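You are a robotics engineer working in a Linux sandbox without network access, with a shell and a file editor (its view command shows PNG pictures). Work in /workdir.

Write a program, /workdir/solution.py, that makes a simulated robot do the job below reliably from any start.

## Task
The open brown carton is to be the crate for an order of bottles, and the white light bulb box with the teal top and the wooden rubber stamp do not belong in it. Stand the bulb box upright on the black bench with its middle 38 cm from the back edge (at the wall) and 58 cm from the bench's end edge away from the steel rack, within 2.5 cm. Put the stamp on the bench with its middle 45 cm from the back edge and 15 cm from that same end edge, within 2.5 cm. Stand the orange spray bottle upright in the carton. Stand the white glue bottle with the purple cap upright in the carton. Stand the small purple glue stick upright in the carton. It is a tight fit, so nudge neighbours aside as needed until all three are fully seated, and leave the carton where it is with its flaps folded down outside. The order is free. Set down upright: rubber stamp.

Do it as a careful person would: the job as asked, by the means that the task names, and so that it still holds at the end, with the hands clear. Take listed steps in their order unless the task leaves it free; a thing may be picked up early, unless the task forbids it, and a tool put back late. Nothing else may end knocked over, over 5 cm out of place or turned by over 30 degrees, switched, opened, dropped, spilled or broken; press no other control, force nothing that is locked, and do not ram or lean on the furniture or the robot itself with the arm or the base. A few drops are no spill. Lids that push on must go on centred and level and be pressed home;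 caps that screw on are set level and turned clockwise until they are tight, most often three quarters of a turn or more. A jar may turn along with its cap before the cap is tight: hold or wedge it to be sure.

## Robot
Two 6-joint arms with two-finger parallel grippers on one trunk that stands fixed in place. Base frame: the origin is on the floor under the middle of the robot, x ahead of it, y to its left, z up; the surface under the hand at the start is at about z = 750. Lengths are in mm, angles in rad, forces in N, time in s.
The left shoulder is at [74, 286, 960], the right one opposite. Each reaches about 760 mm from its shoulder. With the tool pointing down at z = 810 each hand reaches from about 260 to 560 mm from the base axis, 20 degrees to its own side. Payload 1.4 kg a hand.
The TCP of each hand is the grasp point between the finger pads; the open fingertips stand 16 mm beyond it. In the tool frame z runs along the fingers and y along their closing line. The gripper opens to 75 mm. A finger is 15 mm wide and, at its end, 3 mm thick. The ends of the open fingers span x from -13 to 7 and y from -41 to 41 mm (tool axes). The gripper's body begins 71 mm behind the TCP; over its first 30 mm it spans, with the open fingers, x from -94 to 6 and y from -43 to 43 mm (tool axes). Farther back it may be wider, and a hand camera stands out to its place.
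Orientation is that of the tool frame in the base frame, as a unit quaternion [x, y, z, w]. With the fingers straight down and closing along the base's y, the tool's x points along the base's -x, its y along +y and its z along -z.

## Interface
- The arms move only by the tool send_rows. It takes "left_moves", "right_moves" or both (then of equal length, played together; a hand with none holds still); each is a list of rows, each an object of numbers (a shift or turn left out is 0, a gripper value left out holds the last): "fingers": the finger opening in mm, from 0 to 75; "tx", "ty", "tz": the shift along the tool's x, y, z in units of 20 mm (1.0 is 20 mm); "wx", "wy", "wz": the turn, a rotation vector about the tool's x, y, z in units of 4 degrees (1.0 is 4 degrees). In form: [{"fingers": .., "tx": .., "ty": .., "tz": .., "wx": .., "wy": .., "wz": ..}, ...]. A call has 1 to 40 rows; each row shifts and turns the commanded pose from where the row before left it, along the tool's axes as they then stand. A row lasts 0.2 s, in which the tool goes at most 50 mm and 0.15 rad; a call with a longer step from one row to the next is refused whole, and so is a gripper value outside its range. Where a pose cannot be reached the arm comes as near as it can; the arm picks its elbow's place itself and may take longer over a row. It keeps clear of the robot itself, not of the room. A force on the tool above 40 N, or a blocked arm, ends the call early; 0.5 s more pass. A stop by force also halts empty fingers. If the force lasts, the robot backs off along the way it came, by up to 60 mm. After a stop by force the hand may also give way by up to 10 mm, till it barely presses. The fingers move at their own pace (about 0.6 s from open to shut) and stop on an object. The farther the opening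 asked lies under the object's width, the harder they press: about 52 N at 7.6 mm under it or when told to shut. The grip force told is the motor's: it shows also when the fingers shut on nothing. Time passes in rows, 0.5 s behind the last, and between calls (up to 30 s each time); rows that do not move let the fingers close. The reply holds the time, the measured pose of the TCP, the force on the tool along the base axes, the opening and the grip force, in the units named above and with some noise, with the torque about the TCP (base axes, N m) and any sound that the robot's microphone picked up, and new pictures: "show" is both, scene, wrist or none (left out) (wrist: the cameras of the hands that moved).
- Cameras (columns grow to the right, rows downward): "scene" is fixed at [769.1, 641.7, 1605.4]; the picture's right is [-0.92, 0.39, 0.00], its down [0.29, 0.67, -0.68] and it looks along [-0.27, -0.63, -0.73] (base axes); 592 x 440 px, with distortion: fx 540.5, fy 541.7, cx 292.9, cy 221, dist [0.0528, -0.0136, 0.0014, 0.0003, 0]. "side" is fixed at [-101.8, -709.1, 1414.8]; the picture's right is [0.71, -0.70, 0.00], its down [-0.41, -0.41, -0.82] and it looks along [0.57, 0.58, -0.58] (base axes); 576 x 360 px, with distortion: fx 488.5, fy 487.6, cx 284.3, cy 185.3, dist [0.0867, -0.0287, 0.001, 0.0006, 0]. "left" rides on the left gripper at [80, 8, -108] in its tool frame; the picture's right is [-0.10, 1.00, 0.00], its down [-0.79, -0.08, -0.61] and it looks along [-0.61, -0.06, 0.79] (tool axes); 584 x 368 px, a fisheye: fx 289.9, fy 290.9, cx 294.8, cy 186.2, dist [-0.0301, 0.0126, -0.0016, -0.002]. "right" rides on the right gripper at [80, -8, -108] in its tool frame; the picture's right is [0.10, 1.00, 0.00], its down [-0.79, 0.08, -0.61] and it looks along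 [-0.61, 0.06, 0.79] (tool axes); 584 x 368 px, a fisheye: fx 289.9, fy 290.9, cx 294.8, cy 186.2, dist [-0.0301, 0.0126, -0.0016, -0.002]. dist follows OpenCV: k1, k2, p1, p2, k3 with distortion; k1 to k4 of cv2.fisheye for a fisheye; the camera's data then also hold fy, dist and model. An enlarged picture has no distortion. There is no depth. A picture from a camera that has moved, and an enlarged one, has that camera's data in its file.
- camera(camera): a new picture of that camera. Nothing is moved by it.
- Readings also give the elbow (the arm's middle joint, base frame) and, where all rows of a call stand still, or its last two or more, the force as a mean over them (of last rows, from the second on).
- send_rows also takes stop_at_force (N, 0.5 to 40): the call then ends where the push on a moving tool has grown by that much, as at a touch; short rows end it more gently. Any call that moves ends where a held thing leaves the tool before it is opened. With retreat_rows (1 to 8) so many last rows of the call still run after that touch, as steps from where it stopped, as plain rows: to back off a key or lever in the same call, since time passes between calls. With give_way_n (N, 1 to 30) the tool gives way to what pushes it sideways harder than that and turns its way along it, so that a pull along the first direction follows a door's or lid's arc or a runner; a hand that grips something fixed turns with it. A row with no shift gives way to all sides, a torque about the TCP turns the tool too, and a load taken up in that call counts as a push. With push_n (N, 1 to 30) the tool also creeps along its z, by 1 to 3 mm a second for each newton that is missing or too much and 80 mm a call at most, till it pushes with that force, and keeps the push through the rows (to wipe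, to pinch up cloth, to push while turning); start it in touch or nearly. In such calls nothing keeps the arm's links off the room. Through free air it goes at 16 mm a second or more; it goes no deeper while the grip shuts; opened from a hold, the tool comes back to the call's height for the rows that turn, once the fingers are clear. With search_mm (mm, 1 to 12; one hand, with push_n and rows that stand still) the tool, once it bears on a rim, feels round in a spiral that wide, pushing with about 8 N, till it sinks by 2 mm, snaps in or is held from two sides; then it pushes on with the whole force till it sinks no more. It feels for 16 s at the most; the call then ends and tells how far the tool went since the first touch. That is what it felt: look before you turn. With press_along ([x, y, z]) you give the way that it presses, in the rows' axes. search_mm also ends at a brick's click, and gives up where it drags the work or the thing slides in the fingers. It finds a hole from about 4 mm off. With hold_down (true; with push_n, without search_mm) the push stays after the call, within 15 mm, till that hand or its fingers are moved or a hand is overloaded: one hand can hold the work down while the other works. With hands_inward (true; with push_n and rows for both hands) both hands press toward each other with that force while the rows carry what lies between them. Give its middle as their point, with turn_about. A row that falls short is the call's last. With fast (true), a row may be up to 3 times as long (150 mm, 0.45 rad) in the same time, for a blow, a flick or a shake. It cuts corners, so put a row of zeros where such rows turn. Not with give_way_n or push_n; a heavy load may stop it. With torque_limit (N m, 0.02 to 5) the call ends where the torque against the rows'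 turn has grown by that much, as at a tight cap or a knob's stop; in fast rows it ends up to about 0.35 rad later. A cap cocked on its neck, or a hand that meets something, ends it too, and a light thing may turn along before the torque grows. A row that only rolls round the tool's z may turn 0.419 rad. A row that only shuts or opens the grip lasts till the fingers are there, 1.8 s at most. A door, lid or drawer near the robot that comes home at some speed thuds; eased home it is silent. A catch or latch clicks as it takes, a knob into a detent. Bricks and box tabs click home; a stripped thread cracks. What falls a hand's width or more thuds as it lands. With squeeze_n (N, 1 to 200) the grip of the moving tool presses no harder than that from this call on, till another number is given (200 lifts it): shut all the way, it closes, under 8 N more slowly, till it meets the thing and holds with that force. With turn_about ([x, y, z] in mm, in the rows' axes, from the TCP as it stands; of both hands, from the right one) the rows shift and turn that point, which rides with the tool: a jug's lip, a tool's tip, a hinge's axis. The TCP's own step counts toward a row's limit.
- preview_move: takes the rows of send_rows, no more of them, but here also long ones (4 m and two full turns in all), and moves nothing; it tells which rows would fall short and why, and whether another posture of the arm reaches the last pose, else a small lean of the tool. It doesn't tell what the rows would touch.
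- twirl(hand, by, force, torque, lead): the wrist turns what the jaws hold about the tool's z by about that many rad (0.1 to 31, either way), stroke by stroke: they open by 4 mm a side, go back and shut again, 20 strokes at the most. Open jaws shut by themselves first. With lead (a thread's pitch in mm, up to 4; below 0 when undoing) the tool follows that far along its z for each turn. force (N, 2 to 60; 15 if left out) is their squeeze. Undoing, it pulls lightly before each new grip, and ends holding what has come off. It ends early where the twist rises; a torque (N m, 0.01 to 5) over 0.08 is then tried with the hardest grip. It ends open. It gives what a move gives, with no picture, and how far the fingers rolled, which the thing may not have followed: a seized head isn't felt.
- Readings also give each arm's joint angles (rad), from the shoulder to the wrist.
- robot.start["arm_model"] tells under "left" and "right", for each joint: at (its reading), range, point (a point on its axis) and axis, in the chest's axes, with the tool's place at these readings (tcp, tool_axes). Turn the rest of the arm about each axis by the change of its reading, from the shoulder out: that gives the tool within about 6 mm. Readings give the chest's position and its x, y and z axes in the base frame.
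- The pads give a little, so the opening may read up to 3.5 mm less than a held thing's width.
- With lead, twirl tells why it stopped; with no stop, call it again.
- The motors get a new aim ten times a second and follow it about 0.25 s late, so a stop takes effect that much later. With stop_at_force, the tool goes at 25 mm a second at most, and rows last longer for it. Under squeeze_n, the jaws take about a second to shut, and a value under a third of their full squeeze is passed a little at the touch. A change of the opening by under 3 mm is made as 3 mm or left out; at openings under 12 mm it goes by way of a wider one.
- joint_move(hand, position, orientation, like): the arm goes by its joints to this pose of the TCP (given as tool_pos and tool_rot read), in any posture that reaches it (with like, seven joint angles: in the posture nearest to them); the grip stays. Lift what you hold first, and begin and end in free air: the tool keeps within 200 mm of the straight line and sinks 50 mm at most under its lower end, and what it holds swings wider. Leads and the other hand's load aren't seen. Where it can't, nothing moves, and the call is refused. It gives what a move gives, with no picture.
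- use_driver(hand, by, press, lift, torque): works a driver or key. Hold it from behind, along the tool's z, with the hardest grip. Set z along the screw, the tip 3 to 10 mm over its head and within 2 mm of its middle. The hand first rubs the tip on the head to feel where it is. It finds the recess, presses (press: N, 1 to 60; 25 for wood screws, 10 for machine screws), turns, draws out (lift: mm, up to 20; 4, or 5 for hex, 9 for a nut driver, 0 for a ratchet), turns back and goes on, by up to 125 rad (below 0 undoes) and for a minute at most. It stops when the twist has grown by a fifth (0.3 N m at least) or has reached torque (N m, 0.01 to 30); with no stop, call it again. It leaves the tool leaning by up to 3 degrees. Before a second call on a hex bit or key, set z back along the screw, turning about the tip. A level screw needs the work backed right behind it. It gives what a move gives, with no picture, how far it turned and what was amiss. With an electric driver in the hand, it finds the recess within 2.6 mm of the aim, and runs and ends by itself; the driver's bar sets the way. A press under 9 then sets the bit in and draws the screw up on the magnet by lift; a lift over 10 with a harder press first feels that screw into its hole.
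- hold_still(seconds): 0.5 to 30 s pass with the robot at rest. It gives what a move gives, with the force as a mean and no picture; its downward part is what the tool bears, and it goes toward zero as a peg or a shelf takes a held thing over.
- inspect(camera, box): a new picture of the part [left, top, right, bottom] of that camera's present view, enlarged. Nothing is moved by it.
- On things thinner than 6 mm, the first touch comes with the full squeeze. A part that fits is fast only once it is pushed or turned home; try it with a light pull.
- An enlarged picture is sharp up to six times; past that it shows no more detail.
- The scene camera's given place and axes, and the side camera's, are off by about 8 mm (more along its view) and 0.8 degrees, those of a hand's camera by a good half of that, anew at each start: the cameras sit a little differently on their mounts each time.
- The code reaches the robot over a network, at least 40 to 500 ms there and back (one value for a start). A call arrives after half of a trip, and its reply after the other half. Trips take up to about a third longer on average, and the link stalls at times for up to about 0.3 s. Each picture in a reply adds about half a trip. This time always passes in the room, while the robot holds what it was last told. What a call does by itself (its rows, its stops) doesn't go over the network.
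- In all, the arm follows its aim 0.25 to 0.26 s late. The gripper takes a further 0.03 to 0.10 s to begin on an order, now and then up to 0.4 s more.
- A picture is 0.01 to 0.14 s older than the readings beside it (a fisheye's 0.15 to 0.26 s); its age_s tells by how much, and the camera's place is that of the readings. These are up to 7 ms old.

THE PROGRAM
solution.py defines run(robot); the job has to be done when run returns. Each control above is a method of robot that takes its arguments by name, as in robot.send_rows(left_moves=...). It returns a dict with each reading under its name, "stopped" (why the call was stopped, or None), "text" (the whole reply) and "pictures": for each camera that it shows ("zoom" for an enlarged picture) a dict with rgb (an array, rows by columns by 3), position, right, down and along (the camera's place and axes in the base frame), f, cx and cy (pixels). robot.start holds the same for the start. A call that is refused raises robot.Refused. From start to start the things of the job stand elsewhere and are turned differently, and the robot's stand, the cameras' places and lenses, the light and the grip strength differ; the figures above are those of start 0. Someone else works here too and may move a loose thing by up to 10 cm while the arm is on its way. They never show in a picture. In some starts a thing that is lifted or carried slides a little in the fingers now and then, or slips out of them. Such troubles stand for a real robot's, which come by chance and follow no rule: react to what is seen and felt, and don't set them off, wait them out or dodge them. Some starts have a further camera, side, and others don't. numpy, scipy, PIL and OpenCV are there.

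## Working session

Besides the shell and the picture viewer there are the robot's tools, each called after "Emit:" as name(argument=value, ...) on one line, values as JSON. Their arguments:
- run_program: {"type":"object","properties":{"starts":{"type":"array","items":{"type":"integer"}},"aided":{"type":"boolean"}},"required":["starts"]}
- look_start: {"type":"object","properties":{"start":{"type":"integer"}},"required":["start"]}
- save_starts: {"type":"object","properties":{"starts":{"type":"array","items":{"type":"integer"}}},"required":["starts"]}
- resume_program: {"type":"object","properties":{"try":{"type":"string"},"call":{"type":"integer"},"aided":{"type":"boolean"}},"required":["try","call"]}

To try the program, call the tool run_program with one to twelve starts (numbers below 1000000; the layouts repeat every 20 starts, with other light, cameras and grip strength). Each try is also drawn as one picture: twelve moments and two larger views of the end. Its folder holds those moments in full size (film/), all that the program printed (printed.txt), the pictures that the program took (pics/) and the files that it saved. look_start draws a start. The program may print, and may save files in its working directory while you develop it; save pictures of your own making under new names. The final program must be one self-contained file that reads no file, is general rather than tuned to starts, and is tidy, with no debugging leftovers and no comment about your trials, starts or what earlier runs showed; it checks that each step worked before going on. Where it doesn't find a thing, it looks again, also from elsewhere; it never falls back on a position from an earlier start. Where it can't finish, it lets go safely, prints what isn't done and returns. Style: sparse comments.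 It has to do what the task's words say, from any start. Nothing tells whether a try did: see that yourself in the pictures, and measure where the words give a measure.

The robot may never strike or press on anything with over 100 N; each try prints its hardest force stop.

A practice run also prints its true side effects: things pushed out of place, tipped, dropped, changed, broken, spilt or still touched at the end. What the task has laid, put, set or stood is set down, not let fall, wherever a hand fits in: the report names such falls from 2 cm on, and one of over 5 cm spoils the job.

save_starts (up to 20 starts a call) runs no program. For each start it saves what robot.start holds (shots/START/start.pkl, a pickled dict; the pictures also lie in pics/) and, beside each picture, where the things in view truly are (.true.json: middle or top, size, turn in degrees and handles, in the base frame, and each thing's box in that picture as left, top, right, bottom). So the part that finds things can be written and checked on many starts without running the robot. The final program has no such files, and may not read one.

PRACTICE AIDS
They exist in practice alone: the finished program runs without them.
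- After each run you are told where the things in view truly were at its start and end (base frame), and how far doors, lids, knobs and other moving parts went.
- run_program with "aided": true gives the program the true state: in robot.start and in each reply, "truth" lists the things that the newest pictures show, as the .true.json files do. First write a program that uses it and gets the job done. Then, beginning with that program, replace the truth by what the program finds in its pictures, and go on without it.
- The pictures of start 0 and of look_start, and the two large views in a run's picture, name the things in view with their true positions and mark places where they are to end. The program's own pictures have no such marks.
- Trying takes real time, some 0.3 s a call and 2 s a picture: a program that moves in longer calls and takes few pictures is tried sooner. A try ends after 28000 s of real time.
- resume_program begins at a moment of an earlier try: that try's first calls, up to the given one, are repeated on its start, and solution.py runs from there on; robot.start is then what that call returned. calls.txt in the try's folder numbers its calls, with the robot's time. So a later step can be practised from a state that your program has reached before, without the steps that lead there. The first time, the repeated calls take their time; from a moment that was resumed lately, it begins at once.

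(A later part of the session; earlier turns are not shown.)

```bash
cd /workdir && cat parts/5_planning.py parts/6_arm.py
```

```text
# ---------------------------------------------------------------- planning

RANDOM = np.random.default_rng(0)
ANY_WAY = np.arange(0, 360, 15)
OPEN = 75.0
LEAVE_SPARE = 7.5
TRANSIT_GAP = 24.0
HOPELESS = 20.0
JOINT_SWEEP = np.array([500, 500, 400, 280, 220, 130])


def grips_at(height, width, azimuths, tilts, cost=0.0, ahead=0.0, back=0.0):
    azimuth, tilt = combinations(np.array(azimuths) * DEG, np.array(tilts) * DEG)
    poses = turn(Z, azimuth) @ shift(ahead, 0, height) @ pointing(0.0, tilt) @ shift(z=-back)
    return poses, np.full(len(poses), width), cost + 0.5 * (tilt - 0.4) ** 2


# For each thing: poses of the tool in its frame, its width there, and how little the grip is liked.
GRIPS = {name: [np.concatenate(field) for field in zip(*kinds)] for name, kinds in {
    "box": [grips_at(height, 60.4, ANY_WAY[::6], range(-70, 91, 5), cost + abs(ahead) / 40, ahead)
            for height, cost in ((88, 0), (98, 0.4), (103, 1.2)) for ahead in range(-12, 13, 6)],
    "stamp": [grips_at(KNOB_Z, 2 * KNOB_RADIUS, ANY_WAY, [*range(-10, 66, 5), -50, -60, 75, 90], cost, back=back)
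              for back, cost in ((0, 0), (4, 0.3), (8, 1.4))],
    "stick": [grips_at(height, 25, ANY_WAY, range(-72, 89, 8), cost, back=back)
              for height, back, cost in ((76, 0, 0), (86, 0, 0.3), (84, 10, 1.5))],
    "glue": [grips_at(141, 29.2, ANY_WAY, range(-80, 89, 8), back=3),
             grips_at(75, 66.4, (90, 270), range(-80, 91, 10), 1.0, back=4)],
    "spray": [grips_at(209, 23.2, (0, 180), range(-20, 81, 5)),
              grips_at(147, 27, ANY_WAY, (-85, -75, -65, 65, 75, 85), 3.0)],
}.items()}


def opening_for(width, spare):
    return np.minimum(width + 2 * spare, OPEN)


def tightness(gap):
    return np.exp((6 - np.maximum(gap, -20)) / 2.5)


def strain(joints):
    room = joint_room(joints)
    awkward = 0.1 * (joints[..., 0] ** 2 + (joints[..., 4] - np.pi / 2) ** 2)
    return np.where(room > 0.05, np.exp((0.08 - room) / 0.06) + awkward, np.inf)


def gap_to(bodies, solid, poses, spacing):
    """The least distance of a solid from the bodies, for each of its poses."""
    flat = poses.reshape(-1, 4, 4)
    gap, skin = np.full(len(flat), FAR), solid.skin(spacing).astype(np.float32)
    radius = norm(solid.high - solid.low) / 2
    for other, place in bodies:
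        local = (inverse(place) @ flat).astype(np.float32)
        centre = apply(local, solid.centre[None])[:, 0]
        away = norm(np.maximum(0, np.maximum(other.low - centre, centre - other.high)))
        near = np.nonzero(away < radius + FAR)[0]
        for first in range(0, len(near), 300):
            some = near[first:first + 300]
            gap[some] = np.minimum(gap[some], other.distance(apply(local[some], skin)).min(-1))
    return gap.reshape(poses.shape[:-2])


def hand_gap(bodies, tools, opening):
    fingers = [gap_to(bodies, finger, tools @ shift(y=side * opening / 2), 5) for side, finger in FINGERS.items()]
    return np.min([*fingers, gap_to(bodies, PALM, tools, 10) - 1, gap_to(bodies, HAND_CAMERA, tools, 8) - 2], 0)


def slab_to(height):
    return Solid(Part(PLAIN, block((-500, 2000), (-2000, 2000), (0, height)))), np.eye(4)


def sample(costs, count):
    """Indices of cheap entries, picked loosely so that they differ."""
    order = np.argsort(costs + 0.5 * RANDOM.exponential(size=len(costs)))[:count]
    return order[costs[order] < 2 * HOPELESS]


def along(way, start, end):
    """The steps of a way between two distances from its beginning, which it may pass."""
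    way = np.vstack([-way[1] * [1, 1, 1, 0, 0, 0], way])
    run = norm(way[:, :3]) * np.sign(np.arange(len(way)) - 0.5)
    return np.stack([np.interp(np.linspace(start, end, 12), run, column) for column in way.T], 1)


def length_of(way):
    return norm(way[-1, :3])


@dataclass
class Stop:
    """Where a thing is taken or left, and the ways out from there: without it, and with it."""
    cost: float
    pose: np.ndarray
    bare: np.ndarray
    laden: np.ndarray


@dataclass
class Plan:
    cost: float
    name: str
    hand: str
    grip: np.ndarray
    width: float
    take: Stop
    leave: Stop
    parks: bool = False


class Planner:
    """Grips, ways and routes for one arm, and for the thing it is to move."""

    def __init__(self, world, hand, fixtures, name=None):
        self.world, self.hand, self.name = world, hand, name
        self.things = [(SOLIDS[other], pose) for other, pose in world.things.items() if other != name]
        self.bodies = self.things + fixtures + [slab_to(BENCH_Z + 3)]

    def arm_gap(self, joints, opening):
        _, fore, wrist, tools = self.world.links(self.hand, joints)
        return np.min([hand_gap(self.bodies, tools, opening), gap_to(self.bodies, FOREARM_BODY, fore, 25) - 10,
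                       gap_to(self.bodies, WRIST_BODY, wrist, 25) - 10], 0)

    def lifts(self, poses, height, swing, count):
        """Steps up from each pose that let the thing's top lean toward the arm at the end."""
        outward = unit((poses[..., :3, 3] - arm_base(self.hand)) * [1, 1, 0])
        part = np.linspace(0, 1, count)[:, None]
        spin = np.cross(outward, [0, 0, 1])[..., None, :] * swing * DEG * part ** 2
        return np.concatenate([np.broadcast_to(part * [0, 0, height], spin.shape), spin], -1)

    def reach_cost(self, poses, grips):
        """A first rating, by the joints alone, of holding the thing at a pose and above it."""
        height = np.where(self.world.in_carton(poses[..., :3, 3]), CARTON_RIM + 15, 45)
        raised = shift(z=height) @ nudge(poses, self.lifts(poses, 0, 12, 2)[..., 1, :])
        return sum(strain(self.world.joints(self.hand, pose @ grips)) for pose in (poses, raised))

    def bare_way(self, tool, opening, own=()):
        """The best way out for the open hand, and its cost."""
        back, part = -tool[:3, Z], np.array([0, 0.1, 0.22, 0.36, 0.55, 0.75, 1])[:, None]
        ways = np.array([part * [*unit(way) * length, 0, 0, 0] for length in (65, 110)
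                         for way in (back, back + [0, 0, 1], back + [0, 0, 9])])
        tools = nudge(tool, ways)
        joints = self.world.joints(self.hand, tools)
        gaps, own_gaps = self.arm_gap(joints, opening), hand_gap(own, tools, opening)
        costs = (strain(joints).max(1) + 0.7 * tightness(gaps.min(1)) + tightness(gaps).mean(1)
                 + tightness(own_gaps.min(1)) + tightness(np.minimum(gaps, own_gaps)[:, -1] - 12)
                 + 0.002 * norm(ways[:, -1]))
        return ways[costs.argmin()], costs.min()

    def laden_way(self, pose, grip, width):
        """The best way out with the thing in the hand, and its cost."""
        ways = np.array([self.lifts(pose, height, swing, 9) for height, swing in
                         ((50, 0), (55, 12), (145, 0), (147, 6), (150, 12), (155, 22))])
        poses, solid = nudge(pose, ways), SOLIDS[self.name]
        joints = self.world.joints(self.hand, poses @ grip)
        gaps, own_gaps = self.arm_gap(joints, width), gap_to(self.things, solid, shift(z=10) @ poses, 6)
        own_gaps = np.where(own_gaps > own_gaps[:, :1] - 1, np.maximum(own_gaps, 10), own_gaps)
        end_gaps = np.minimum(gaps[:, -1], gap_to(self.things, solid, poses[:, -1], 6))
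        costs = (strain(joints).max(1) + 0.5 * tightness(gaps.min(1)) + tightness(own_gaps.min(1))
                 + tightness(end_gaps - 12) + norm(ways[:, -1, 3:]) + 0.001 * ways[:, -1, Z])
        return ways[costs.argmin()], costs.min()

    def stop(self, pose, grip, width, spare, cost=0.0):
        bare, bare_cost = self.bare_way(pose @ grip, opening_for(width, spare), [(SOLIDS[self.name], pose)])
        laden, laden_cost = self.laden_way(pose, grip, width)
        return Stop(cost + bare_cost + laden_cost, pose, bare, laden)

    def grip_costs(self):
        """A first rating of each grip on the thing as it lies."""
        grips, widths, liking = GRIPS[self.name]
        pose, openings = self.world.state[self.name], opening_for(widths, THINGS[self.name].spare)
        costs = liking + self.reach_cost(pose, grips)
        able = np.isfinite(costs)
        costs[able] += tightness(self.arm_gap(self.world.joints(self.hand, pose @ grips[able]), openings[able]))
        costs[able] += tightness(hand_gap([(SOLIDS[self.name], np.eye(4))], grips[able], openings[able]))
        return costs

    def likely_pairs(self, grips, widths, grip_costs, targets, target_costs, count):
        """Promising pairs of a grip and a target, with a first rating."""
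        grip, target = combinations(np.nonzero(grip_costs < HOPELESS)[0], np.nonzero(target_costs < HOPELESS)[0])
        keep = sample((grip_costs[grip] + target_costs[target]) / 8, 12000)
        grip, target = grip[keep], target[keep]
        costs = grip_costs[grip] + target_costs[target] + self.reach_cost(targets[target], grips[grip])
        keep = sample(costs / 3, 600)
        grip, target = grip[keep], target[keep]
        joints = self.world.joints(self.hand, targets[target] @ grips[grip])
        costs = costs[keep] + tightness(self.arm_gap(joints, opening_for(widths[grip], LEAVE_SPARE)))
        keep = sample(costs, count)
        return grip[keep], target[keep], costs[keep]

    def transfers(self, targets, target_costs):
        grips, widths, liking = GRIPS[self.name]
        pose, takes = self.world.state[self.name], {}
        for grip, target, _ in zip(*self.likely_pairs(grips, widths, self.grip_costs(), targets, target_costs, 14)):
            if grip not in takes:
                takes[grip] = self.stop(pose, grips[grip], widths[grip], THINGS[self.name].spare, liking[grip])
            leave = self.stop(targets[target], grips[grip], widths[grip], LEAVE_SPARE, target_costs[target])
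            yield Plan(takes[grip].cost + leave.cost, self.name, self.hand, grips[grip], widths[grip],
                       takes[grip], leave)

    def leaves(self, grip, width, targets, target_costs):
        for target in self.likely_pairs(grip[None], np.array([width]), np.zeros(1), targets, target_costs, 12)[1]:
            yield self.stop(targets[target], grip, width, LEAVE_SPARE, target_costs[target])

    def onward_costs(self, poses, targets, target_costs):
        """A first rating of moving the thing between each of these poses and the best of the targets."""
        grips, widths, liking = GRIPS[self.name]
        liking = liking + tightness(hand_gap([slab_to(BENCH_Z + 3)], poses[:1] @ grips, widths))
        grip, _, costs = self.likely_pairs(grips, widths, liking, targets, target_costs, 40)
        return (self.reach_cost(poses[:, None], grips[grip]) + costs).min(1, initial=np.inf)

    def transit_gap(self, joints, opening, grip):
        gap = self.arm_gap(joints, opening)
        if grip is None:
            return gap
        poses = self.world.links(self.hand, joints)[-1] @ inverse(grip)
        return np.minimum(gap, gap_to(self.bodies, SOLIDS[self.name], poses, 10))

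    def leeway(self, poses, grip, width):
        """The least room that the arm and the held thing have at these poses."""
        joints = self.world.joints(self.hand, poses @ grip)
        if joint_room(joints).min() < 0:
            return -FAR
        own_gaps = gap_to(self.things, SOLIDS[self.name], shift(z=10) @ poses, 6)
        return min(self.arm_gap(joints, width).min(), own_gaps.min())

    def route(self, start, goal, opening, grip=None):
        """Joint angles to pass through on a clear way, or None."""
        ends = np.array([start, goal])
        end_gaps = self.transit_gap(ends, opening, grip)
        end_places = link_poses(self.hand, ends)[-1][:, :3, 3]

        def clear(a, b):
            joints = np.linspace(a, b, int(norm((b - a) * JOINT_SWEEP) / 15) + 2)
            away = norm(link_poses(self.hand, joints)[-1][:, None, :3, 3] - end_places)
            needed = np.minimum((end_gaps - 3 + 0.12 * away).min(1), TRANSIT_GAP)
            return (self.transit_gap(joints, opening, grip) >= needed).all()

        if clear(start, goal):
            return ends
        for scatter in (0.2, 0.4):
            detours = RANDOM.normal([0, -0.6, -0.3, 0, 0, 0], [1, 0.7, 0.7, 0.8, 0.6, 0.8], (300, 6))
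            stops = start + RANDOM.uniform(-0.1, 1.1, (300, 1)) * (goal - start) + scatter * detours
            stops = stops[joint_room(stops) > 0.1]
            nodes = np.vstack([ends, stops[self.transit_gap(stops, opening, grip) > TRANSIT_GAP + 3]])
            lengths, passed = norm((nodes[:, None] - nodes) * JOINT_SWEEP) + 60, set()
            for _ in range(120):
                before = dijkstra(lengths, indices=1, return_predecessors=True)[1]
                if before[0] < 0:
                    break
                path = [0]
                while path[-1] != 1:
                    path.append(before[path[-1]])
                for a, b in zip(path, path[1:]):
                    if (a, b) not in passed and not clear(nodes[a], nodes[b]):
                        lengths[a, b] = lengths[b, a] = np.inf
                        break
                    passed.add((a, b))
                else:
                    return nodes[path]
        return None

    def viewpoints(self, point):
        """Joint angles at which the hand's camera has this point in plain view."""
        offset = point - arm_base(self.hand)
        azimuth, tilt, roll, distance = RANDOM.uniform([-0.8, 0, -1.2, 230], [0.8, 1.1, 1.2, 620], (2500, 4)).T
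        tools = pointing(np.arctan2(offset[Y], offset[X]) + azimuth, tilt) @ turn(Z, roll)
        sight = self.world.state[self.hand][:3, 3] + distance[:, None] * [-0.35, 0, 0.94]
        tools[:, :3, 3] = point - apply(tools, sight[:, None])[:, 0]
        joints = self.world.joints(self.hand, tools)
        joints = joints[(joint_room(joints) > 0.12) & (tools[:, X, 3] > 200)]
        return joints[self.arm_gap(joints, OPEN) > TRANSIT_GAP + 3]


def ease_of_taking(world, name):
    """The cost of the best grip with either hand."""
    return min(Planner(world, hand, [], name).grip_costs().min() for hand in SIDES)


def footprints(name, poses):
    """How far the part of a thing that is inside the carton extends in each direction."""
    corners = SOLIDS[name].corners
    return (apply(poses, corners[corners[:, Z] < CARTON_RIM])[..., :2] @ ring(0, 1)[:, :2].T).max(-2)


def crowding(these, those):
    return tightness((-these[:, None] - np.roll(those, 12, -1)).max(-1) - 1).astype(np.float32)


def carton_slots(world, name):
    """Upright poses in the carton, with their footprints and how tight they are."""
    carton, yaws = world.state["carton"], ANY_WAY[:1] if name == "stick" else ANY_WAY[:12]
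    u, v, yaw = combinations(np.arange(-68, 69, 4), np.arange(-32, 33, 4), yaws * DEG)
    poses = shift(u, v, CARTON_FLOOR) @ turn(Z, yaw)
    extents = footprints(name, poses)
    costs = tightness(np.tile(CARTON_INSIDE, 2) - extents[:, ::6]).sum(1)
    for other, pose in world.things.items():
        if other not in (name, "carton") and world.in_carton(middle_of(other, pose)):
            costs += crowding(extents, footprints(other, inverse(carton) @ pose[None]))[:, 0]
    keep = sample(costs, 450 if name == "stick" else 250)
    return carton @ poses[keep], extents[keep], costs[keep]


def turned(poses, costs, yaws):
    """Each pose at each of these further turns about its upright axis."""
    return (poses[:, None] @ turn(Z, yaws * DEG)).reshape(-1, 4, 4), np.repeat(costs, len(yaws))


def packing_targets(world, name, later):
    """Poses in the carton, rated also by the room they leave for the bottles that come later."""
    poses, extents, costs = carton_slots(world, name)
    ahead, before = np.zeros((len(poses), 1), np.float32), None
    for other in later:
        slots, other_extents, other_costs = carton_slots(world, other)
        both, source = turned(slots, other_costs, ANY_WAY[::12])[0], world.state[other][None]
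        reach = np.min([Planner(world, hand, [], other).onward_costs(both, source, np.zeros(1)) for hand in SIDES], 0)
        other_costs = other_costs + np.minimum(reach.reshape(-1, 2).min(1), 4)
        mutual = 0 if before is None else crowding(before, other_extents)
        ahead = (ahead[..., None] + mutual).min(1, initial=np.inf) + crowding(extents, other_extents) + other_costs
        ahead, before = ahead.astype(np.float32), other_extents
    ahead = ahead.min(1, initial=1e6)
    return turned(poses, costs + ahead - ahead.min(initial=1e6), ANY_WAY if name == "stick" else ANY_WAY[::12])


def parking_targets(world, name, bench, clutter, upright=True):
    """Poses on bare bench, away from the other things and from the goals."""
    spots = bench @ shift(*combinations(np.arange(90 - BENCH_DEPTH, -300, 30), np.arange(-950, -80, 30)))
    others = [(SOLIDS[other], pose) for other, pose in world.things.items() if other != name]
    goals = [(SOLIDS[other], bench @ goal) for other, goal in GOALS.items() if other != name]
    gaps = gap_to(others + goals + clutter + [(RACK, bench)], ELBOW_ROOM, spots, 15)
    free, pose = gaps > (0 if upright else 35), world.state[name]
    costs = (FAR - gaps[free]) / 40 + norm(spots[free, :3, 3] - pose[:3, 3]) / 600
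    poses, costs = turned(spots[free], costs, ANY_WAY[::2])
    return poses if upright else poses @ max(lying(name), key=lambda side: side[Z, :3] @ pose[Z, :3]), costs


# ---------------------------------------------------------------- moving a soft arm

FRICTION = np.array([0.28, 0.55, 0.6, 0.38, 0.42, 0.36]) * DEG
STIFFNESS = np.array([80e3, 80e3, 80e3, 10e3, 10e3, 10e3])
EMPTY = 3.0
ROW_KEYS = ("tx", "ty", "tz", "wx", "wy", "wz")
ROW_UNITS = np.repeat([20, 4 * DEG], 3)


class Arm:
    """Steers the joint readings to their aims, allowing for friction and for the load."""

    def __init__(self, robot, hand):
        self.robot, self.hand = robot, hand
        self.joints, self.opening = read_joints(robot.start, hand), robot.start[f"{hand}_grip_width"]
        self.aim = self.command = self.joints
        self.bias, self.drag = np.zeros(6), np.zeros(6)
        self.weight, self.balance = 0.0, np.zeros(3)

    def lead(self, joints):
        """How far the command has to lie beyond these readings."""
        tools = link_poses(self.hand, joints + 1e-4 * np.eye(7, 6))[-1]
        heights = apply(tools, self.balance[None])[:, 0, Z]
        return self.bias + FRICTION * self.drag + self.weight * (heights[:6] - heights[6]) / 1e-4 / STIFFNESS

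    def steps(self, commands):
        tools = link_poses(self.hand, commands)[-1]
        return between(np.eye(4), inverse(tools[:-1]) @ tools[1:])

    def send(self, rows, **options):
        try:
            reply = self.robot.send_rows(**{f"{self.hand}_moves": rows + [{}]}, **options)
        except self.robot.Refused as refusal:
            raise Trouble(f"a move was refused ({refusal})") from None
        self.joints, self.opening = read_joints(reply, self.hand), reply[f"{self.hand}_grip_width"]
        if reply["stopped"] or "out of reach" in reply["text"]:
            DEBUG and print("   STOP", reply["stopped"], reply["text"].splitlines()[-1], self.opening)
            self.weight *= self.opening > EMPTY
            self.drag = np.zeros(6)
            self.aim, self.command = self.joints, self.joints + self.lead(self.joints)
            raise Trouble(reply["stopped"] or "a pose was out of reach")

    def go_through(self, commands):
        path = [self.command]
        for command in commands:
            for count in itertools.count(2):
                piece = np.linspace(path[-1], command, count)
                steps = self.steps(piece)
                if norm(steps[:, :3]).max() < 48 and norm(steps[:, 3:]).max() < 0.145:
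                    break
            path.extend(piece[1:])
        for first in range(0, len(path) - 1, 38):
            piece = np.array(path[first:first + 39])
            self.send([dict(zip(ROW_KEYS, step)) for step in (self.steps(piece) / ROW_UNITS).tolist()])
            self.command = piece[-1]

    def play(self, aims):
        commands, before = [], self.joints
        for aim in aims:
            self.drag = np.clip(self.drag + (aim - before) / (0.1 * DEG), -1, 1)
            commands.append(np.clip(aim + self.lead(aim), JOINT_LOW - 0.02, JOINT_HIGH))
            before = aim
        self.go_through(commands)
        self.aim = aims[-1]

    def follow(self, path, pace, learn=0.5):
        """Goes through these joint angles at about that many mm a row, easing in and out."""
        if joint_room(path).min() < -0.03:
            raise Trouble("a pose was out of reach")
        path = np.vstack([self.joints, path])
        run = np.append(0, np.cumsum(norm(np.diff(path, axis=0) * JOINT_SWEEP)))
        time = np.linspace(0, 1, int(1.5 * run[-1] / pace) + 3)[1:]
        self.play(np.stack([np.interp(run[-1] * time ** 2 * (3 - 2 * time), run, angles) for angles in path.T], 1))
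        self.bias = np.clip(self.bias + learn * np.clip(self.aim - self.joints, -DEG, DEG), -2 * DEG, 2 * DEG)

    def miss(self):
        """From where the thing in the hand, or the empty tool, is to where it should be."""
        tools = link_poses(self.hand, np.array([self.joints, self.aim]))[-1]
        return np.diff(apply(tools, self.balance[None])[:, 0], axis=0)[0]

    def settle(self, within, tries=3):
        for _ in range(tries):
            if norm(self.miss() * [1, 1, 0.6]) > within:
                self.follow(self.aim, 20, learn=0.7)

    def bear(self, weight):
        """Takes up a load, or lets the bench have it, without moving."""
        commands, old = [], self.weight
        for self.weight in np.linspace(old, weight, int(abs(weight - old)) + 2)[1:]:
            commands.append(self.aim + self.lead(self.aim))
        self.go_through(commands)

    def set_fingers(self, *openings, **options):
        self.send([{"fingers": float(opening)} for opening in openings] + [{}], **options)
```

```bash
cd /workdir && cat parts/7_job.py
```

```text
# ---------------------------------------------------------------- the job

ABOVE_ALL = BENCH_Z + 225
POST = np.array([-0.7, -0.7, 2.0, 1.37, 0.87, -1.8])  # out of the way, the camera toward the bench
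REGRIP_COST = 3.0
MOST_MOVES = 7


@dataclass
class Hold:
    name: str
    hand: str
    grip: np.ndarray
    width: float


class Job:
    def __init__(self, robot):
        self.robot, self.world = robot, World()
        self.world.mount_cameras(robot.start)
        self.arms = {hand: Arm(robot, hand) for hand in SIDES}
        self.fixed = [camera for camera in robot.start["pictures"] if camera not in SIDES]
        self.wide_views, self.gains = {}, {}
        self.bench, self.clutter, self.hold = None, [], None
        self.missing, self.moves = set(THINGS), dict.fromkeys(THINGS, 0)

    # ---- seeing

    def view(self, camera, focus=None):
        """A new picture; of a fixed camera, enlarged around the focus if that is given."""
        picture = None
        if focus is not None and camera in self.fixed:
            wide = self.wide_views[camera]
            pixels = wide.project(apply(inverse(self.world.state[camera]), focus))
            middle, half = (pixels.min(0) + pixels.max(0)) / 2, np.maximum(np.ptp(pixels, axis=0) / 2 + 15, 60)
            box = np.clip([middle - half, middle + half], 0, wide.size).astype(int)
            if (box[1] - box[0]).min() > 50:
                picture = self.robot.inspect(camera=camera, box=box.ravel().tolist())["pictures"]["zoom"]
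        whole = picture is None
        if whole:
            picture = self.robot.camera(camera=camera)["pictures"][camera]
            self.gains[camera] = grey_gains(picture["rgb"])
        view = View(camera, picture, self.gains[camera], {hand: arm.joints for hand, arm in self.arms.items()},
                    {hand: arm.opening for hand, arm in self.arms.items()})
        if camera in SIDES:
            view.unsteadiness *= 1 + 0.5 * self.arms[camera].weight
        elif whole:
            self.wide_views[camera] = view
        return view

    def look(self, hands=SIDES, at=None):
        """Checks all things against new pictures, and looks for those that aren't where they were."""
        world, held, focus = self.world, self.hold and self.hold.name, None
        if held:
            world.add(held, self.held_pose(), HELD)
        if at:
            near = norm((world.state[at] - world.state["carton"])[:2, 3]) < 150
            focus = np.vstack([apply(world.state[name], SOLIDS[name].corners) for name in [at] + ["carton"] * int(near)])
            hands = SIDES if near and len(self.fixed) < 2 else hands
        views = [self.view(camera, focus) for camera in (*self.fixed, *hands)]
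        seen, lost = world.observe(views, [name for name in world.things if name != held])
        self.missing -= seen
        if held:
            self.track(views)
        lost = [name for name in lost if name not in self.missing or name == at]
        if lost and at:
            views += [self.view(camera) for camera in self.fixed]
        for name in lost:
            self.seek(name, views)
        return views

    def track(self, views):
        """Follows the held thing, which may slide, swing or spin in the fingers."""
        hold, tool = self.hold, self.tool(self.hold.hand)
        swing, slide = combinations(np.arange(-84, 85, 12) * DEG, (0, 10, 20))
        slips = np.vstack([shift(z=-slide) @ tool @ turn(Y, swing) @ inverse(hold.grip),
                           self.held_pose() @ turn(Z, np.arange(0, THINGS[hold.name].period, 20) * DEG)])
        self.world.follow(hold.name, slips, views)
        self.note_grip(inverse(self.world.state[hold.name]) @ tool)

    def note_grip(self, grip):
        self.hold.grip = grip
        self.arms[self.hold.hand].balance = (inverse(grip) @ [0, 0, THINGS[self.hold.name].balance_z, 1])[:3]

    def seek(self, name, views):
        if self.world.find(name, views):
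            self.missing.discard(name)
        else:
            self.missing.add(name)

    def look_from_above(self, hand, point):
        """Looks at a point from as steep an angle as the hand can reach."""
        joints = self.cautious_planner(hand).viewpoints(point)
        if not len(joints):
            return []
        sights = (self.world.links(hand, joints)[-1] @ self.world.state[hand])[:, :3, 3] - point
        costs = 0.05 * norm(joints - POST) + norm(sights) / 3000 - unit(sights)[:, Z]
        self.travel(hand, joints[costs.argmin()])
        views = self.look([hand])
        self.travel(hand, POST)
        return views

    def search(self, name):
        """Looks for a missing thing from one place after another."""
        carton = self.world.state["carton"][:3, 3]
        points = [self.world.state[name][:3, 3]] * 2 if name in self.world.state else []
        points += [carton + [x, y, 0] for x, y in ((0, 0), (0, -250), (0, 250), (200, -200), (200, 200))]
        for count, point in enumerate(points):
            hands = sorted(SIDES, key=lambda hand: norm(point - arm_base(hand)))
            if name in self.missing:
                views = self.look_from_above(hands[count == 1], point + [0, 0, 50])
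            if name in self.missing and views:
                self.seek(name, views)

    # ---- moving

    def tool(self, hand):
        return self.world.links(hand, self.arms[hand].joints)[-1]

    def held_pose(self):
        return self.tool(self.hold.hand) @ inverse(self.hold.grip)

    def planner(self, hand, name=None):
        other = self.arms["left" if hand == "right" else "right"]
        fixtures = self.world.arm_bodies(other.hand, other.joints, OPEN) + [(solid, np.eye(4)) for solid in TRUNK]
        if self.bench is not None:
            fixtures += [(RACK, self.bench), (WALL, self.bench), *self.clutter]
        return Planner(self.world, hand, fixtures, name)

    def cautious_planner(self, hand):
        """While a thing isn't accounted for, the hand keeps above all of them."""
        planner = self.planner(hand)
        if self.bench is None or self.missing:
            planner.bodies.append(slab_to(ABOVE_ALL))
        return planner

    def travel(self, hand, goal):
        arm, hold = self.arms[hand], self.hold
        if hold and hold.hand == hand:
            route = self.planner(hand, hold.name).route(arm.joints, goal, hold.width, hold.grip)
        else:
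            route = self.cautious_planner(hand).route(arm.joints, goal, arm.opening)
            if route is None:
                route = self.planner(hand).route(arm.joints, goal, arm.opening)
        if route is None:
            raise Trouble("there is no clear way for the arm")
        for joints in route[1:]:
            arm.follow(joints, 26 if hold else 40)

    def glide(self, hand, tools, within=None):
        """Takes the tool slowly through these poses."""
        arm = self.arms[hand]
        arm.follow(self.world.joints(hand, tools), 14)
        if within:
            arm.settle(within)
            DEBUG and print("   glide miss", arm.miss().round(1), "bias", (arm.bias / DEG).round(2))
            if norm(arm.miss()) > 10:
                raise Trouble("the hand was held up")

    def back_out(self, hand):
        """Takes the empty hand out from among the things."""
        arm, planner = self.arms[hand], self.planner(hand)
        if planner.arm_gap(arm.joints[None], arm.opening)[0] < TRANSIT_GAP - 4:
            way, cost = planner.bare_way(self.tool(hand), arm.opening)
            if np.isfinite(cost):
                self.glide(hand, nudge(self.tool(hand), way))

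    def withdraw(self, hand):
        if norm(self.arms[hand].joints - POST) > 0.1:
            self.back_out(hand)
            self.travel(hand, POST)

    # ---- getting to know the bench

    def raise_arms(self):
        for hand, arm in self.arms.items():
            tool = self.tool(hand)
            axis = np.cross(unit((tool[:3, 3] - arm_base(hand)) * [1, 1, 0]), [0, 0, 1])
            steps = [[0, 0, rise, *axis * tilt] for rise, tilt in ((12, 0.05), (35, 0.2), (75, 0.4), (120, 0.62))]
            arm.follow(self.world.joints(hand, nudge(tool, steps)), 25)
        for hand in SIDES:
            self.travel(hand, POST)

    def find_things(self, views):
        for name in ("carton", "spray", "glue", "stick", "box", "stamp"):
            if name in self.missing and (name == "carton" or "carton" not in self.missing):
                self.seek(name, views)

    def calibrate(self, hand):
        """Looks at the carton and along the bench from postures that differ widely."""
        carton, views, postures = self.world.state["carton"][:3, 3], [], [POST]
        for offset in ([0, 0, 90], [0, 0, 90], [0, 0, 90], [60, 170 * SIDES[hand], 0], [160, 90 * SIDES[hand], 0]):
            joints = self.cautious_planner(hand).viewpoints(carton + offset)
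            if len(joints):
                postures.append(joints[norm(joints[:, None] - postures).min(1).argmax()])
                self.travel(hand, postures[-1])
                views.append(self.view(hand))
                self.world.observe(views[-1:], list(self.world.things))
        self.travel(hand, POST)
        return views

    def prepare(self):
        self.find_things([self.view(camera) for camera in self.fixed])
        if "carton" in self.missing:
            self.find_things([self.view(hand) for hand in SIDES])
        if "carton" in self.missing:
            raise Trouble("the carton was not found")
        views = [view for hand in SIDES for view in self.calibrate(hand)]
        bench = self.world.find_bench(views)
        if bench is None:
            raise Trouble("the bench's edges were not found")
        self.find_things(self.look() + views)
        self.clutter = [(solid, np.eye(4)) for solid in self.world.find_clutter(self.wide_views["scene"], bench)]
        self.bench = bench

    def survey(self):
        """Looks over the bench. At the end, nothing counts as in place until it is seen once more."""
        if not self.undone():
            self.missing = set(THINGS)
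        self.find_things(self.look())
        for name in sorted(self.missing):
            self.search(name)

    # ---- choosing the next move

    def packed(self, name):
        return self.world.in_carton(middle_of(name, self.world.state[name]))

    def done(self, name):
        if self.bench is None or name in self.missing or not self.world.stands(name):
            return False
        if name in GOALS:
            return norm((self.world.state[name] - self.bench @ GOALS[name])[:2, 3]) < 12
        return self.packed(name)

    def undone(self):
        return [name for name in (*GOALS, *BOTTLES) if not self.done(name)]

    def targets(self, name):
        world = self.world
        waiting = [other for other in BOTTLES if other != name and other in world.state and not self.packed(other)]
        if name in BOTTLES:
            return packing_targets(world, name, waiting)
        poses = (self.bench @ GOALS[name])[None] @ turn(Z, ANY_WAY * DEG)
        costs = tightness(gap_to(Planner(world, "left", [], name).things, SOLIDS[name], poses, 6) - 10)
        after = World({**world.state, name: poses[0]})
        for other in waiting:
            if norm(world.state[other][:2, 3] - poses[0, :2, 3]) < 250:
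                costs += 10 * (ease_of_taking(after, other) > ease_of_taking(world, other) + 0.5)
        return poses, costs

    def parking(self, name, upright=True):
        return parking_targets(self.world, name, self.bench, self.clutter, upright)

    def plan(self, name):
        """The best move for a thing: to where it belongs, or else to a place to grip it anew."""
        planners, (targets, costs) = [self.planner(hand, name) for hand in SIDES], self.targets(name)
        plans = [plan for planner in planners for plan in planner.transfers(targets, costs)]
        for upright in (True,) if self.world.stands(name) else (True, False):
            if min([plan.cost for plan in plans], default=np.inf) < (5 if upright else 15):
                break
            spots, spot_costs = self.parking(name, upright)
            onward = np.min([planner.onward_costs(spots, targets, np.minimum(costs, 5)) for planner in planners], 0)
            targets, costs = spots, spot_costs + np.minimum(onward, 8) + REGRIP_COST * (1 + self.moves[name])
            plans += [replace(plan, parks=True) for planner in planners for plan in planner.transfers(targets, costs)]
        return min([plan for plan in plans if plan.cost < 3 * HOPELESS], key=lambda plan: plan.cost, default=None)

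    def next_plan(self):
        undone = [name for name in self.undone() if name not in self.missing and self.moves[name] < MOST_MOVES]
        in_the_way = [name for name in undone if self.packed(name)]
        detours = []
        for name in in_the_way + [name for name in undone if name not in in_the_way]:
            plan = self.plan(name)
            if plan and (name in in_the_way or not plan.parks):
                return plan
            if plan:
                detours.append(plan)
                if name in BOTTLES:
                    break
        return min(detours, key=lambda plan: self.moves[plan.name], default=None)

    # ---- moving one thing

    def take(self, plan):
        world, name, hand, way = self.world, plan.name, plan.hand, plan.take.bare
        arm, thing = self.arms[hand], THINGS[name]
        arm.set_fingers(opening_for(plan.width, thing.spare))
        self.travel(hand, world.joints(hand, nudge(plan.take.pose @ plan.grip, way[-1])))
        for start, end in ((length_of(way), 38), (38, 0), (0, 0)):
            world.loosen(name, spread_of(3, 0, 0, 3))
            self.look([hand], at=name)
            planned, target = plan.take.pose @ plan.grip, world.state[name] @ plan.grip
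            if name in ("stick", "stamp"):
                target = shift(*(target - planned)[:3, 3]) @ planned
            change = between(planned, target)
            if name in self.missing or norm(change[:3]) > 9 or norm(change[3:]) > 0.2:
                raise Trouble(f"the {thing.label} has moved")
            tools = nudge(target, along(way, start, end))
            if norm(tools[-1, :3, 3] - self.tool(hand)[:3, 3]) > 4:
                self.glide(hand, tools, within=3)
        arm.set_fingers(0, 0, 0, 0, 0, 0, squeeze_n=thing.squeeze)
        DEBUG and print("   shut", arm.opening)
        self.moves[name] += 1
        if not -7 < arm.opening - plan.width < 5:
            arm.set_fingers(opening_for(plan.width, thing.spare))
            raise Trouble(f"the {thing.label} was not gripped")
        self.hold = Hold(name, hand, plan.grip, arm.opening + 1.5)
        off_centre = (inverse(target) @ self.tool(hand))[Y, 3]
        self.note_grip(inverse(world.state[name]) @ self.tool(hand) @ shift(y=-off_centre))
        arm.aim, pose = arm.joints, self.held_pose()
        arm.bear(thing.weight)
        self.glide(hand, nudge(pose, plan.take.laden) @ self.hold.grip)
        self.lift_clear()

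    def check_hold(self):
        hold = self.hold
        if abs(self.arms[hold.hand].opening - hold.width) > 7:
            raise Trouble(f"the {THINGS[hold.name].label} slipped")
        self.look([hold.hand], at=hold.name)

    def lift_clear(self):
        """Lifts the held thing until it hangs free."""
        world, hold = self.world, self.hold
        for _ in range(4):
            self.check_hold()
            pose, planner = world.state[hold.name], self.planner(hold.hand, hold.name)
            if planner.transit_gap(self.arms[hold.hand].joints[None], hold.width, hold.grip)[0] > 8:
                return
            height = max(world.height(hold.name), 0)
            way, cost = planner.laden_way(shift(z=-height) @ pose, hold.grip, hold.width)
            if not np.isfinite(cost) or height > length_of(way) - 5:
                return
            steps = along(way, height, length_of(way))
            self.glide(hold.hand, nudge(pose, steps - steps[0]) @ hold.grip)

    def choose_stop(self, plan):
        """Where to leave the thing, now that it is known how it hangs in the hand."""
        hold, stops = self.hold, []
        planner = self.planner(hold.hand, hold.name)
        if plan and plan.parks:
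            stops = [planner.stop(plan.leave.pose, hold.grip, hold.width, LEAVE_SPARE)]
        elif plan:
            stops = list(planner.leaves(hold.grip, hold.width, *self.targets(hold.name)))
        for upright in (True, False):
            if min([stop.cost for stop in stops], default=np.inf) > HOPELESS:
                spots, costs = self.parking(hold.name, upright)
                stops += planner.leaves(hold.grip, hold.width, spots, costs + (5 if upright else 15))
        stop = min(stops, key=lambda stop: stop.cost, default=None)
        if stop is None or not np.isfinite(stop.cost):
            raise Trouble(f"there is no place to leave the {THINGS[hold.name].label}")
        return stop

    def lower(self, stop):
        """Brings the held thing down in stages, looking at each. Tells whether it got there."""
        world, hold = self.world, self.hold
        top, inside = length_of(stop.laden), world.in_carton(stop.pose[:3, 3])
        in_carton = inverse(world.state["carton"]) @ stop.pose
        room = self.planner(hold.hand, hold.name).leeway(nudge(stop.pose, stop.laden), hold.grip, hold.width)
        self.travel(hold.hand, world.joints(hold.hand, nudge(stop.pose, stop.laden[-1]) @ hold.grip))
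        heights = (top, top - 12, 80, 16, -2) if inside else (top, 16, -2)
        for start, end in zip(heights, heights[1:]):
            self.check_hold()
            pose = world.state["carton"] @ in_carton if inside else stop.pose
            rest = nudge(pose, along(stop.laden, start, 0))
            if self.planner(hold.hand, hold.name).leeway(rest, hold.grip, hold.width) < min(room - 3, 2):
                DEBUG and print("   NOTE no leeway", round(room, 1), start)
                return False
            self.glide(hold.hand, nudge(pose, along(stop.laden, start, end)) @ hold.grip, 3 if end > 0 else None)
        return self.seat(pose)

    def seat(self, pose):
        """Lets the floor take the weight. Tells whether the thing rests there as it should."""
        world, hold = self.world, self.hold
        arm, height = self.arms[hold.hand], np.inf
        arm.bear(0.0)
        for _ in range(3):
            self.check_hold()
            before, height = height, world.height(hold.name)
            DEBUG and print("   down", (world.state[hold.name] - pose)[:3, 3].round(1), round(height, 1), round(lean(inverse(pose) @ world.state[hold.name]) / DEG, 1))
            if not 2.5 < height < before - 1.5:
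                break
            lower = shift(z=-min(height + 1, 8)) @ world.links(hold.hand, arm.aim)[-1]
            arm.follow(world.joints(hold.hand, lower), 10, learn=0)
        if height < 8 and lean(inverse(pose) @ world.state[hold.name]) < 7 * DEG:
            return True
        arm.bear(THINGS[hold.name].weight)
        return False

    def let_go(self):
        hold, arm = self.hold, self.arms[self.hold.hand]
        self.hold, arm.weight, arm.balance = None, 0.0, np.zeros(3)
        self.world.rest(hold.name)
        self.missing.add(hold.name)
        if arm.opening > EMPTY:
            wide = opening_for(hold.width, LEAVE_SPARE)
            arm.set_fingers(*np.minimum([arm.opening + 4, arm.opening + 9, wide], wide))
            self.back_out(hold.hand)
        self.look([hold.hand], at=hold.name)

    def leave(self, plan=None):
        for _ in range(3):
            if self.lower(self.choose_stop(plan)):
                return self.let_go()
            self.lift_clear()
        raise Trouble(f"the {THINGS[self.hold.name].label} did not go down")

    def clear_hands(self):
        """Sets down what is still held, and takes the hands to their posts."""
        if self.hold and self.arms[self.hold.hand].opening < EMPTY:
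            self.let_go()
        elif self.hold:
            self.hold.width = self.arms[self.hold.hand].opening + 1.5
            self.lift_clear()
            self.leave()
        for hand in SIDES:
            self.withdraw(hand)

    def advance(self):
        """Does the next step. Tells whether there was one."""
        self.clear_hands()
        if self.bench is None:
            self.prepare()
        self.survey()
        plan = self.next_plan()
        if plan:
            DEBUG and print("PLAN", plan.name, plan.hand, "parks" * plan.parks, round(plan.take.cost, 1), round(plan.leave.cost, 1), "tilt", round(180 - lean(plan.grip) / DEG), plan.grip[:3, 3].round(), plan.leave.pose[:3, 3].round(), round(lean(plan.leave.pose) / DEG))
            self.take(plan)
            self.leave(plan)
        return plan is not None

    def put_down_here(self):
        """The last resort: lowers the held thing until it meets something, and opens the hand."""
        hold, arm = self.hold, self.arms[self.hold.hand]
        for _ in range(30):
            self.glide(hold.hand, shift(z=[-8]) @ self.world.links(hold.hand, arm.aim)[-1])
            self.world.add(hold.name, self.held_pose(), HELD)
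            if self.world.height(hold.name) < 3 or arm.miss()[Z] < -8:
                break
        arm.bear(0.0)
        self.let_go()


def tried(step):
    """Runs a step and gives its result, or None after trouble."""
    try:
        return step()
    except Trouble as trouble:
        print(f"Trouble: {trouble}.")


def run(robot):
    job = Job(robot)
    tried(job.raise_arms)
    for _ in range(20):
        if tried(job.advance) is False:
            break
    tried(job.clear_hands)
    if job.hold:
        tried(job.put_down_here)
        tried(job.clear_hands)
    undone = ", ".join(THINGS[name].label for name in job.undone())
    print(f"Not in place: {undone}." if undone else "All done.")
```

```bash
cd /workdir && cat dev/debug.py dev/util.py dev/t_plan.py dev/t_find.py dev/brief.py; nproc; free -g
```

```text
# ======== practice harness (measures only; the program never reads the truth) ========
import pickle, time, traceback, os
np.set_printoptions(precision=2, suppress=True, linewidth=170)
_NAMES = {'order carton': 'carton', 'light bulb box': 'box', 'rubber stamp': 'stamp', 'glue stick': 'stick',
          'glue bottle': 'glue', 'small spray bottle': 'spray'}
_S = dict(truth={}, n=0, t=0.0, calls=0, pics=0, log=[], raw={})
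_SAVE, _BUDGET = True, 430
_out, _print = open('log.txt', 'w'), print


def print(*a, **k):
    _print(*a, file=_out, flush=True)
    if isinstance(a[0], str) and a[0].startswith(('All done', 'Not in', 'calls', 'Trouble', 'Traceback')):
        _print(str(a[0])[-110:], *a[1:])


def _true_poses(T):
    out = {}
    for t in T:
        n = _NAMES.get(t['name'])
        if not n or 'centre' not in t:
            continue
        _S['raw'][n] = t
        P = shift(t['centre'][0], t['centre'][1], t['foot_top_z'][0]) @ turn(Z, t['yaw'] * DEG + (np.pi / 2 if n == 'carton' else 0))
        out[n] = P @ shift(8.3) if n == 'spray' else P
    return out


class _Proxy:
    def __init__(self, robot):
        self._r, self.start, self.Refused = robot, robot.start, robot.Refused
        _S['truth'].update(_true_poses(robot.start.get('truth', [])))

    def __getattr__(self, key):
        f = getattr(self._r, key)

        def call(**kw):
            if _S['pics'] > _BUDGET:
                raise RuntimeError('picture budget')
            r = f(**kw)
            _S['calls'] += 1
            _S['pics'] += len(r.get('pictures') or {})
            _S['t'] = r.get('t', _S['t'])
            _S['truth'].update(_true_poses(r.get('truth') or []))
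            if 'sound' in r['text'].lower() or 'heard' in r['text'].lower():
                print('   SOUND', [l for l in r['text'].splitlines() if 'sound' in l.lower() or 'heard' in l.lower()])
            return r
        return call


def _draw(w, v):
    im = np.clip(v.image, 0, 255).astype(np.uint8).copy()
    B = w.scenery(v, v.pose if v.pose is not None else w.eye(v))
    for i, n in enumerate(w.things):
        l = v.outline(B, i)
        if not len(l):
            continue
        noise = np.hypot(.5, .5 * v.focal[0] / l.depth)
        o, e = v.edges(l, 2 * noise)
        for p, a, b, s in zip(l.pixels, o, e, noise):
            c = (0, 255, 0) if b > .5 and abs(a) < 2.5 * s else (255, 0, 0) if b <= .5 else (255, 255, 0)
            cv2.circle(im, tuple(int(round(x)) for x in p * 16), 14, c, -1, cv2.LINE_AA, 4)
    return im


def _errors(job, names):
    T, W = _S['truth'], job.world.things
    if 'carton' not in T or 'carton' not in W:
        return ''
    off = (W['carton'] - T['carton'])[:3, 3] * [1, 1, 0]
    out = [f"carton@{T['carton'][:2, 3].round(1)} {heading(T['carton']) / DEG:.1f} off {off[:2].round(1)}"]
    for n in names:
        if n in T and n in W and n != 'carton':
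            c = apply(W[n], np.array([[-8.3 * (n == 'spray'), 0, SOLIDS[n].centre[2]]]))[0]
            d = c - _S['raw'][n]['centre'] - off
            per = THINGS[n].period
            yaw = 0 if per == 1 else ((heading(W[n]) - heading(T[n])) / DEG + per / 2) % per - per / 2
            out.append(f"{n} {d.round(1)} y{yaw:.0f} l{lean(W[n]) / DEG:.1f}/{_S['raw'][n].get('tilt', '')}")
    return ' | '.join(out)


_look = Job.look


def _look_dbg(self, hands=SIDES, at=None):
    before, hold = self.world.copy(), self.hold and dict(vars(self.hold))
    views = _look(self, hands, at)
    _S['n'] += 1
    print(f"   #{_S['n']} call {_S['calls']} t={_S['t']:.0f}", _errors(self, [at] if at else list(self.world.things)))
    if _SAVE:
        ims = [_draw(self.world, v) for v in views[:4]]
        ims = [cv2.resize(i, None, fx=330 / i.shape[0], fy=330 / i.shape[0], interpolation=cv2.INTER_AREA) for i in ims]
        cv2.imwrite(f"look{_S['n']:03d}.jpg", np.hstack(ims)[..., ::-1], [cv2.IMWRITE_JPEG_QUALITY, 90])
        _S['log'].append(dict(n=_S['n'], state=before.state, cov=before.covariance, after=self.world.state, truth=dict(_S['raw']),
                              hold=hold, bench=self.bench, at=at,
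                              views=[_pack(v) for v in views]))
    return views


def _pack(v):
    d = dict(vars(v))
    d['image'] = cv2.imencode('.png', np.clip(v.image, 0, 255).astype(np.uint8))[1]
    return d


_find_bench = World.find_bench


def _find_bench_dbg(self, views):
    b = _find_bench(self, views)
    _S['log'].append(dict(n=0, state=self.state, cov=self.covariance, truth=dict(_S['raw']), views=[_pack(v) for v in views]))
    return b


World.find_bench = _find_bench_dbg
Job.look = _look_dbg
_run = run


def run(robot):
    t0 = time.process_time()
    try:
        _run(_Proxy(robot))
    except Exception:
        print(traceback.format_exc())
    if _SAVE:
        pickle.dump(_S['log'], open('log.pkl', 'wb'))
    print(f"calls {_S['calls']} pics {_S['pics']} t {_S['t']:.0f} cpu {time.process_time() - t0:.0f}")
import sys,pickle,json,time,glob
sys.path.insert(0,'/workdir/dev')
import sol
from sol import *
np.set_printoptions(precision=2,suppress=True,linewidth=170)
NAMES={'order carton':'carton','light bulb box':'box','rubber stamp':'stamp','glue stick':'stick','glue bottle':'glue','small spray bottle':'spray'}
def true_poses(T):
    out={}
    for t in T:
        n=NAMES.get(t['name'])
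        if not n: continue
        yaw=t['yaw']*DEG+(np.pi/2 if n=='carton' else 0)
        P=shift(t['centre'][0],t['centre'][1],t['foot_top_z'][0])@turn(Z,yaw)
        if n=='spray': P=P@shift(8.3)
        out[n]=P
    return out
def shot(k):
    d=pickle.load(open(f'/workdir/shots/{k}/start.pkl','rb')); T={}
    for f in glob.glob(f'/workdir/shots/{k}/pics/*.true.json'):
        for t in json.load(open(f))['things']: T[t['name']]=t
    return d,true_poses(T.values())
def mkview(cam,r,pic=None,gains=None):
    pic=pic or r['pictures'][cam]
    return View(cam,pic,grey_gains(pic['rgb']) if gains is None else gains,{h:read_joints(r,h) for h in SIDES},{h:r[h+'_grip_width'] for h in SIDES})
def err(n,P,T):
    d=between(T,P); per=THINGS[n].period
    return np.r_[d[:3],0 if per==1 else ((heading(P)-heading(T))/DEG+per/2)%per-per/2]
def draw(w,v,scale=1):
    im=cv2.resize(np.clip(v.image,0,255).astype(np.uint8),None,fx=scale,fy=scale,interpolation=cv2.INTER_CUBIC)
    eye=v.pose if v.pose is not None else w.eye(v)
    B=w.scenery(v,eye)
    for i,n in enumerate(w.things):
        l=v.outline(B,i)
        if not len(l): continue
        noise=np.hypot(.5,.5*v.focal[0]/l.depth)
        o,e=v.edges(l,2*noise)
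        for p,a,b,s in zip(l.pixels,o,e,noise):
            c=(0,255,0) if b>.5 and abs(a)<2.5*s else (255,0,0) if b<=.5 else (255,255,0)
            cv2.circle(im,tuple(int(round(x)) for x in ((p+.5)*scale-.5)*16),16,c,-1,cv2.LINE_AA,4)
    return im
def sheet(ims,path,cols=3):
    H=max(i.shape[0] for i in ims);W=max(i.shape[1] for i in ims)
    ims=[np.pad(i,((0,H-i.shape[0]),(0,W-i.shape[1]),(0,0))) for i in ims]
    ims+=[ims[0]*0]*(-len(ims)%cols)
    cv2.imwrite(path,np.vstack([np.hstack(ims[i:i+cols]) for i in range(0,len(ims),cols)])[...,::-1])
def unpack(d):
    v=View.__new__(View); v.__dict__.update(d); v.image=cv2.imdecode(d['image'],1).astype(np.float32); return v
def load(run):
    return pickle.load(open(f'/workdir/runs/{run}/log.pkl','rb'))
def truth_in(e,state):
    """true poses moved into the filter's frame (upright things only)"""
    T=true_poses([t for t in e['truth'].values()])
    off=(state['carton']-T['carton'])[:3,3]*[1,1,0]
    return {n:shift(*off)@P for n,P in T.items() if e['truth'][n].get('tilt',0)<3}
from util import *
sol.DEBUG=False
class R: pass
def desc(p,w):
    loc=inverse(w.state['carton'])@p.leave.pose
    return f"{p.name} {p.hand[0]}{'P' if p.parks else ''} {p.take.cost:.1f}+{p.leave.cost:.1f} t{180-lean(p.grip)/DEG:.0f} z{p.grip[2,3]:.0f}"+(f" [{loc[0,3]:.0f},{loc[1,3]:.0f},{heading(loc)/DEG:.0f}]" if w.in_carton(p.leave.pose[:3,3]) else '')
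for k in map(int,sys.argv[1:]):
    d,T=shot(k); r=R(); r.start=d; job=Job(r); w=job.world
    for n,P in T.items(): w.add(n,P,spread_of(1,1,1,1))
    c=T['carton'][:3,3]; job.bench=shift(c[0]+570,c[1]+400,750); job.missing=set()
    if 'stamp' not in T: w.add('stamp',shift(c[0]+21,c[1]+21,753)@turn(Z,np.pi/2),spread_of(1,1,1,1))
    for h,side in SIDES.items(): job.arms[h].joints=job.posts[h]=joints_for(h, shift(250, 430 * side, 1160) @ pointing(-0.75 * side, 0.75))
    out=[]; t0=time.time()
    for i in range(10):
        p=job.next_plan()
        if p is None: break
        pl=job.planner(p.hand,p.name)
        a=w.joints(p.hand,nudge(p.take.pose,p.take.laden[-1])@p.grip); b=w.joints(p.hand,nudge(p.leave.pose,p.leave.laden[-1])@p.grip)
        r1=job.planner(p.hand).route(job.posts[p.hand],w.joints(p.hand,nudge(p.take.pose@p.grip,p.take.bare[-1])),opening_for(p.width,13))
        r2=pl.route(a,b,p.width,p.grip)
        out.append(desc(p,w)+' r'+''.join('X' if r is None else str(len(r)) for r in (r1,r2))); w.state[p.name]=p.leave.pose; job.moves[p.name]+=1
    print(k,' | '.join(out),job.undone() or '',round(time.time()-t0),flush=True)
from util import *
sol.DEBUG=len(sys.argv)<4
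ims=[]
for k in map(int,sys.argv[1:]):
    d,T=shot(k); w=World(); w.mount_cameras(d)
    V=[mkview('scene',d)]
    t0=time.time(); line=f'{k}:'
    for n in ('carton','spray','glue','stick','box'):
        ok=w.find(n,V); line+=f' {n} '+(str(err(n,w.state[n],T[n])[[0,1,3]].round().astype(int)) if ok else 'NOT FOUND')
    print(line,round(time.time()-t0,1)); ims.append(draw(w,V[0]))
sheet(ims,'t.png',min(4,len(ims)))
import sys,re,glob
# brief.py run_dir... : the notable lines of printed.txt
for d in sys.argv[1:]:
    print('==',d)
    for l in open(d+'/log.txt'):
        if re.match(r'(PLAN|Trouble|Stopped|Not in|All done|calls|Traceback|\w*Error|   (STOP|SOUND|bench|LOST|NOTE))',l): print(l.rstrip()[:170])
2
               total        used        free      shared  buff/cache   available
Mem:               3           0           3           0           0           3
Swap:              0           0           0
```

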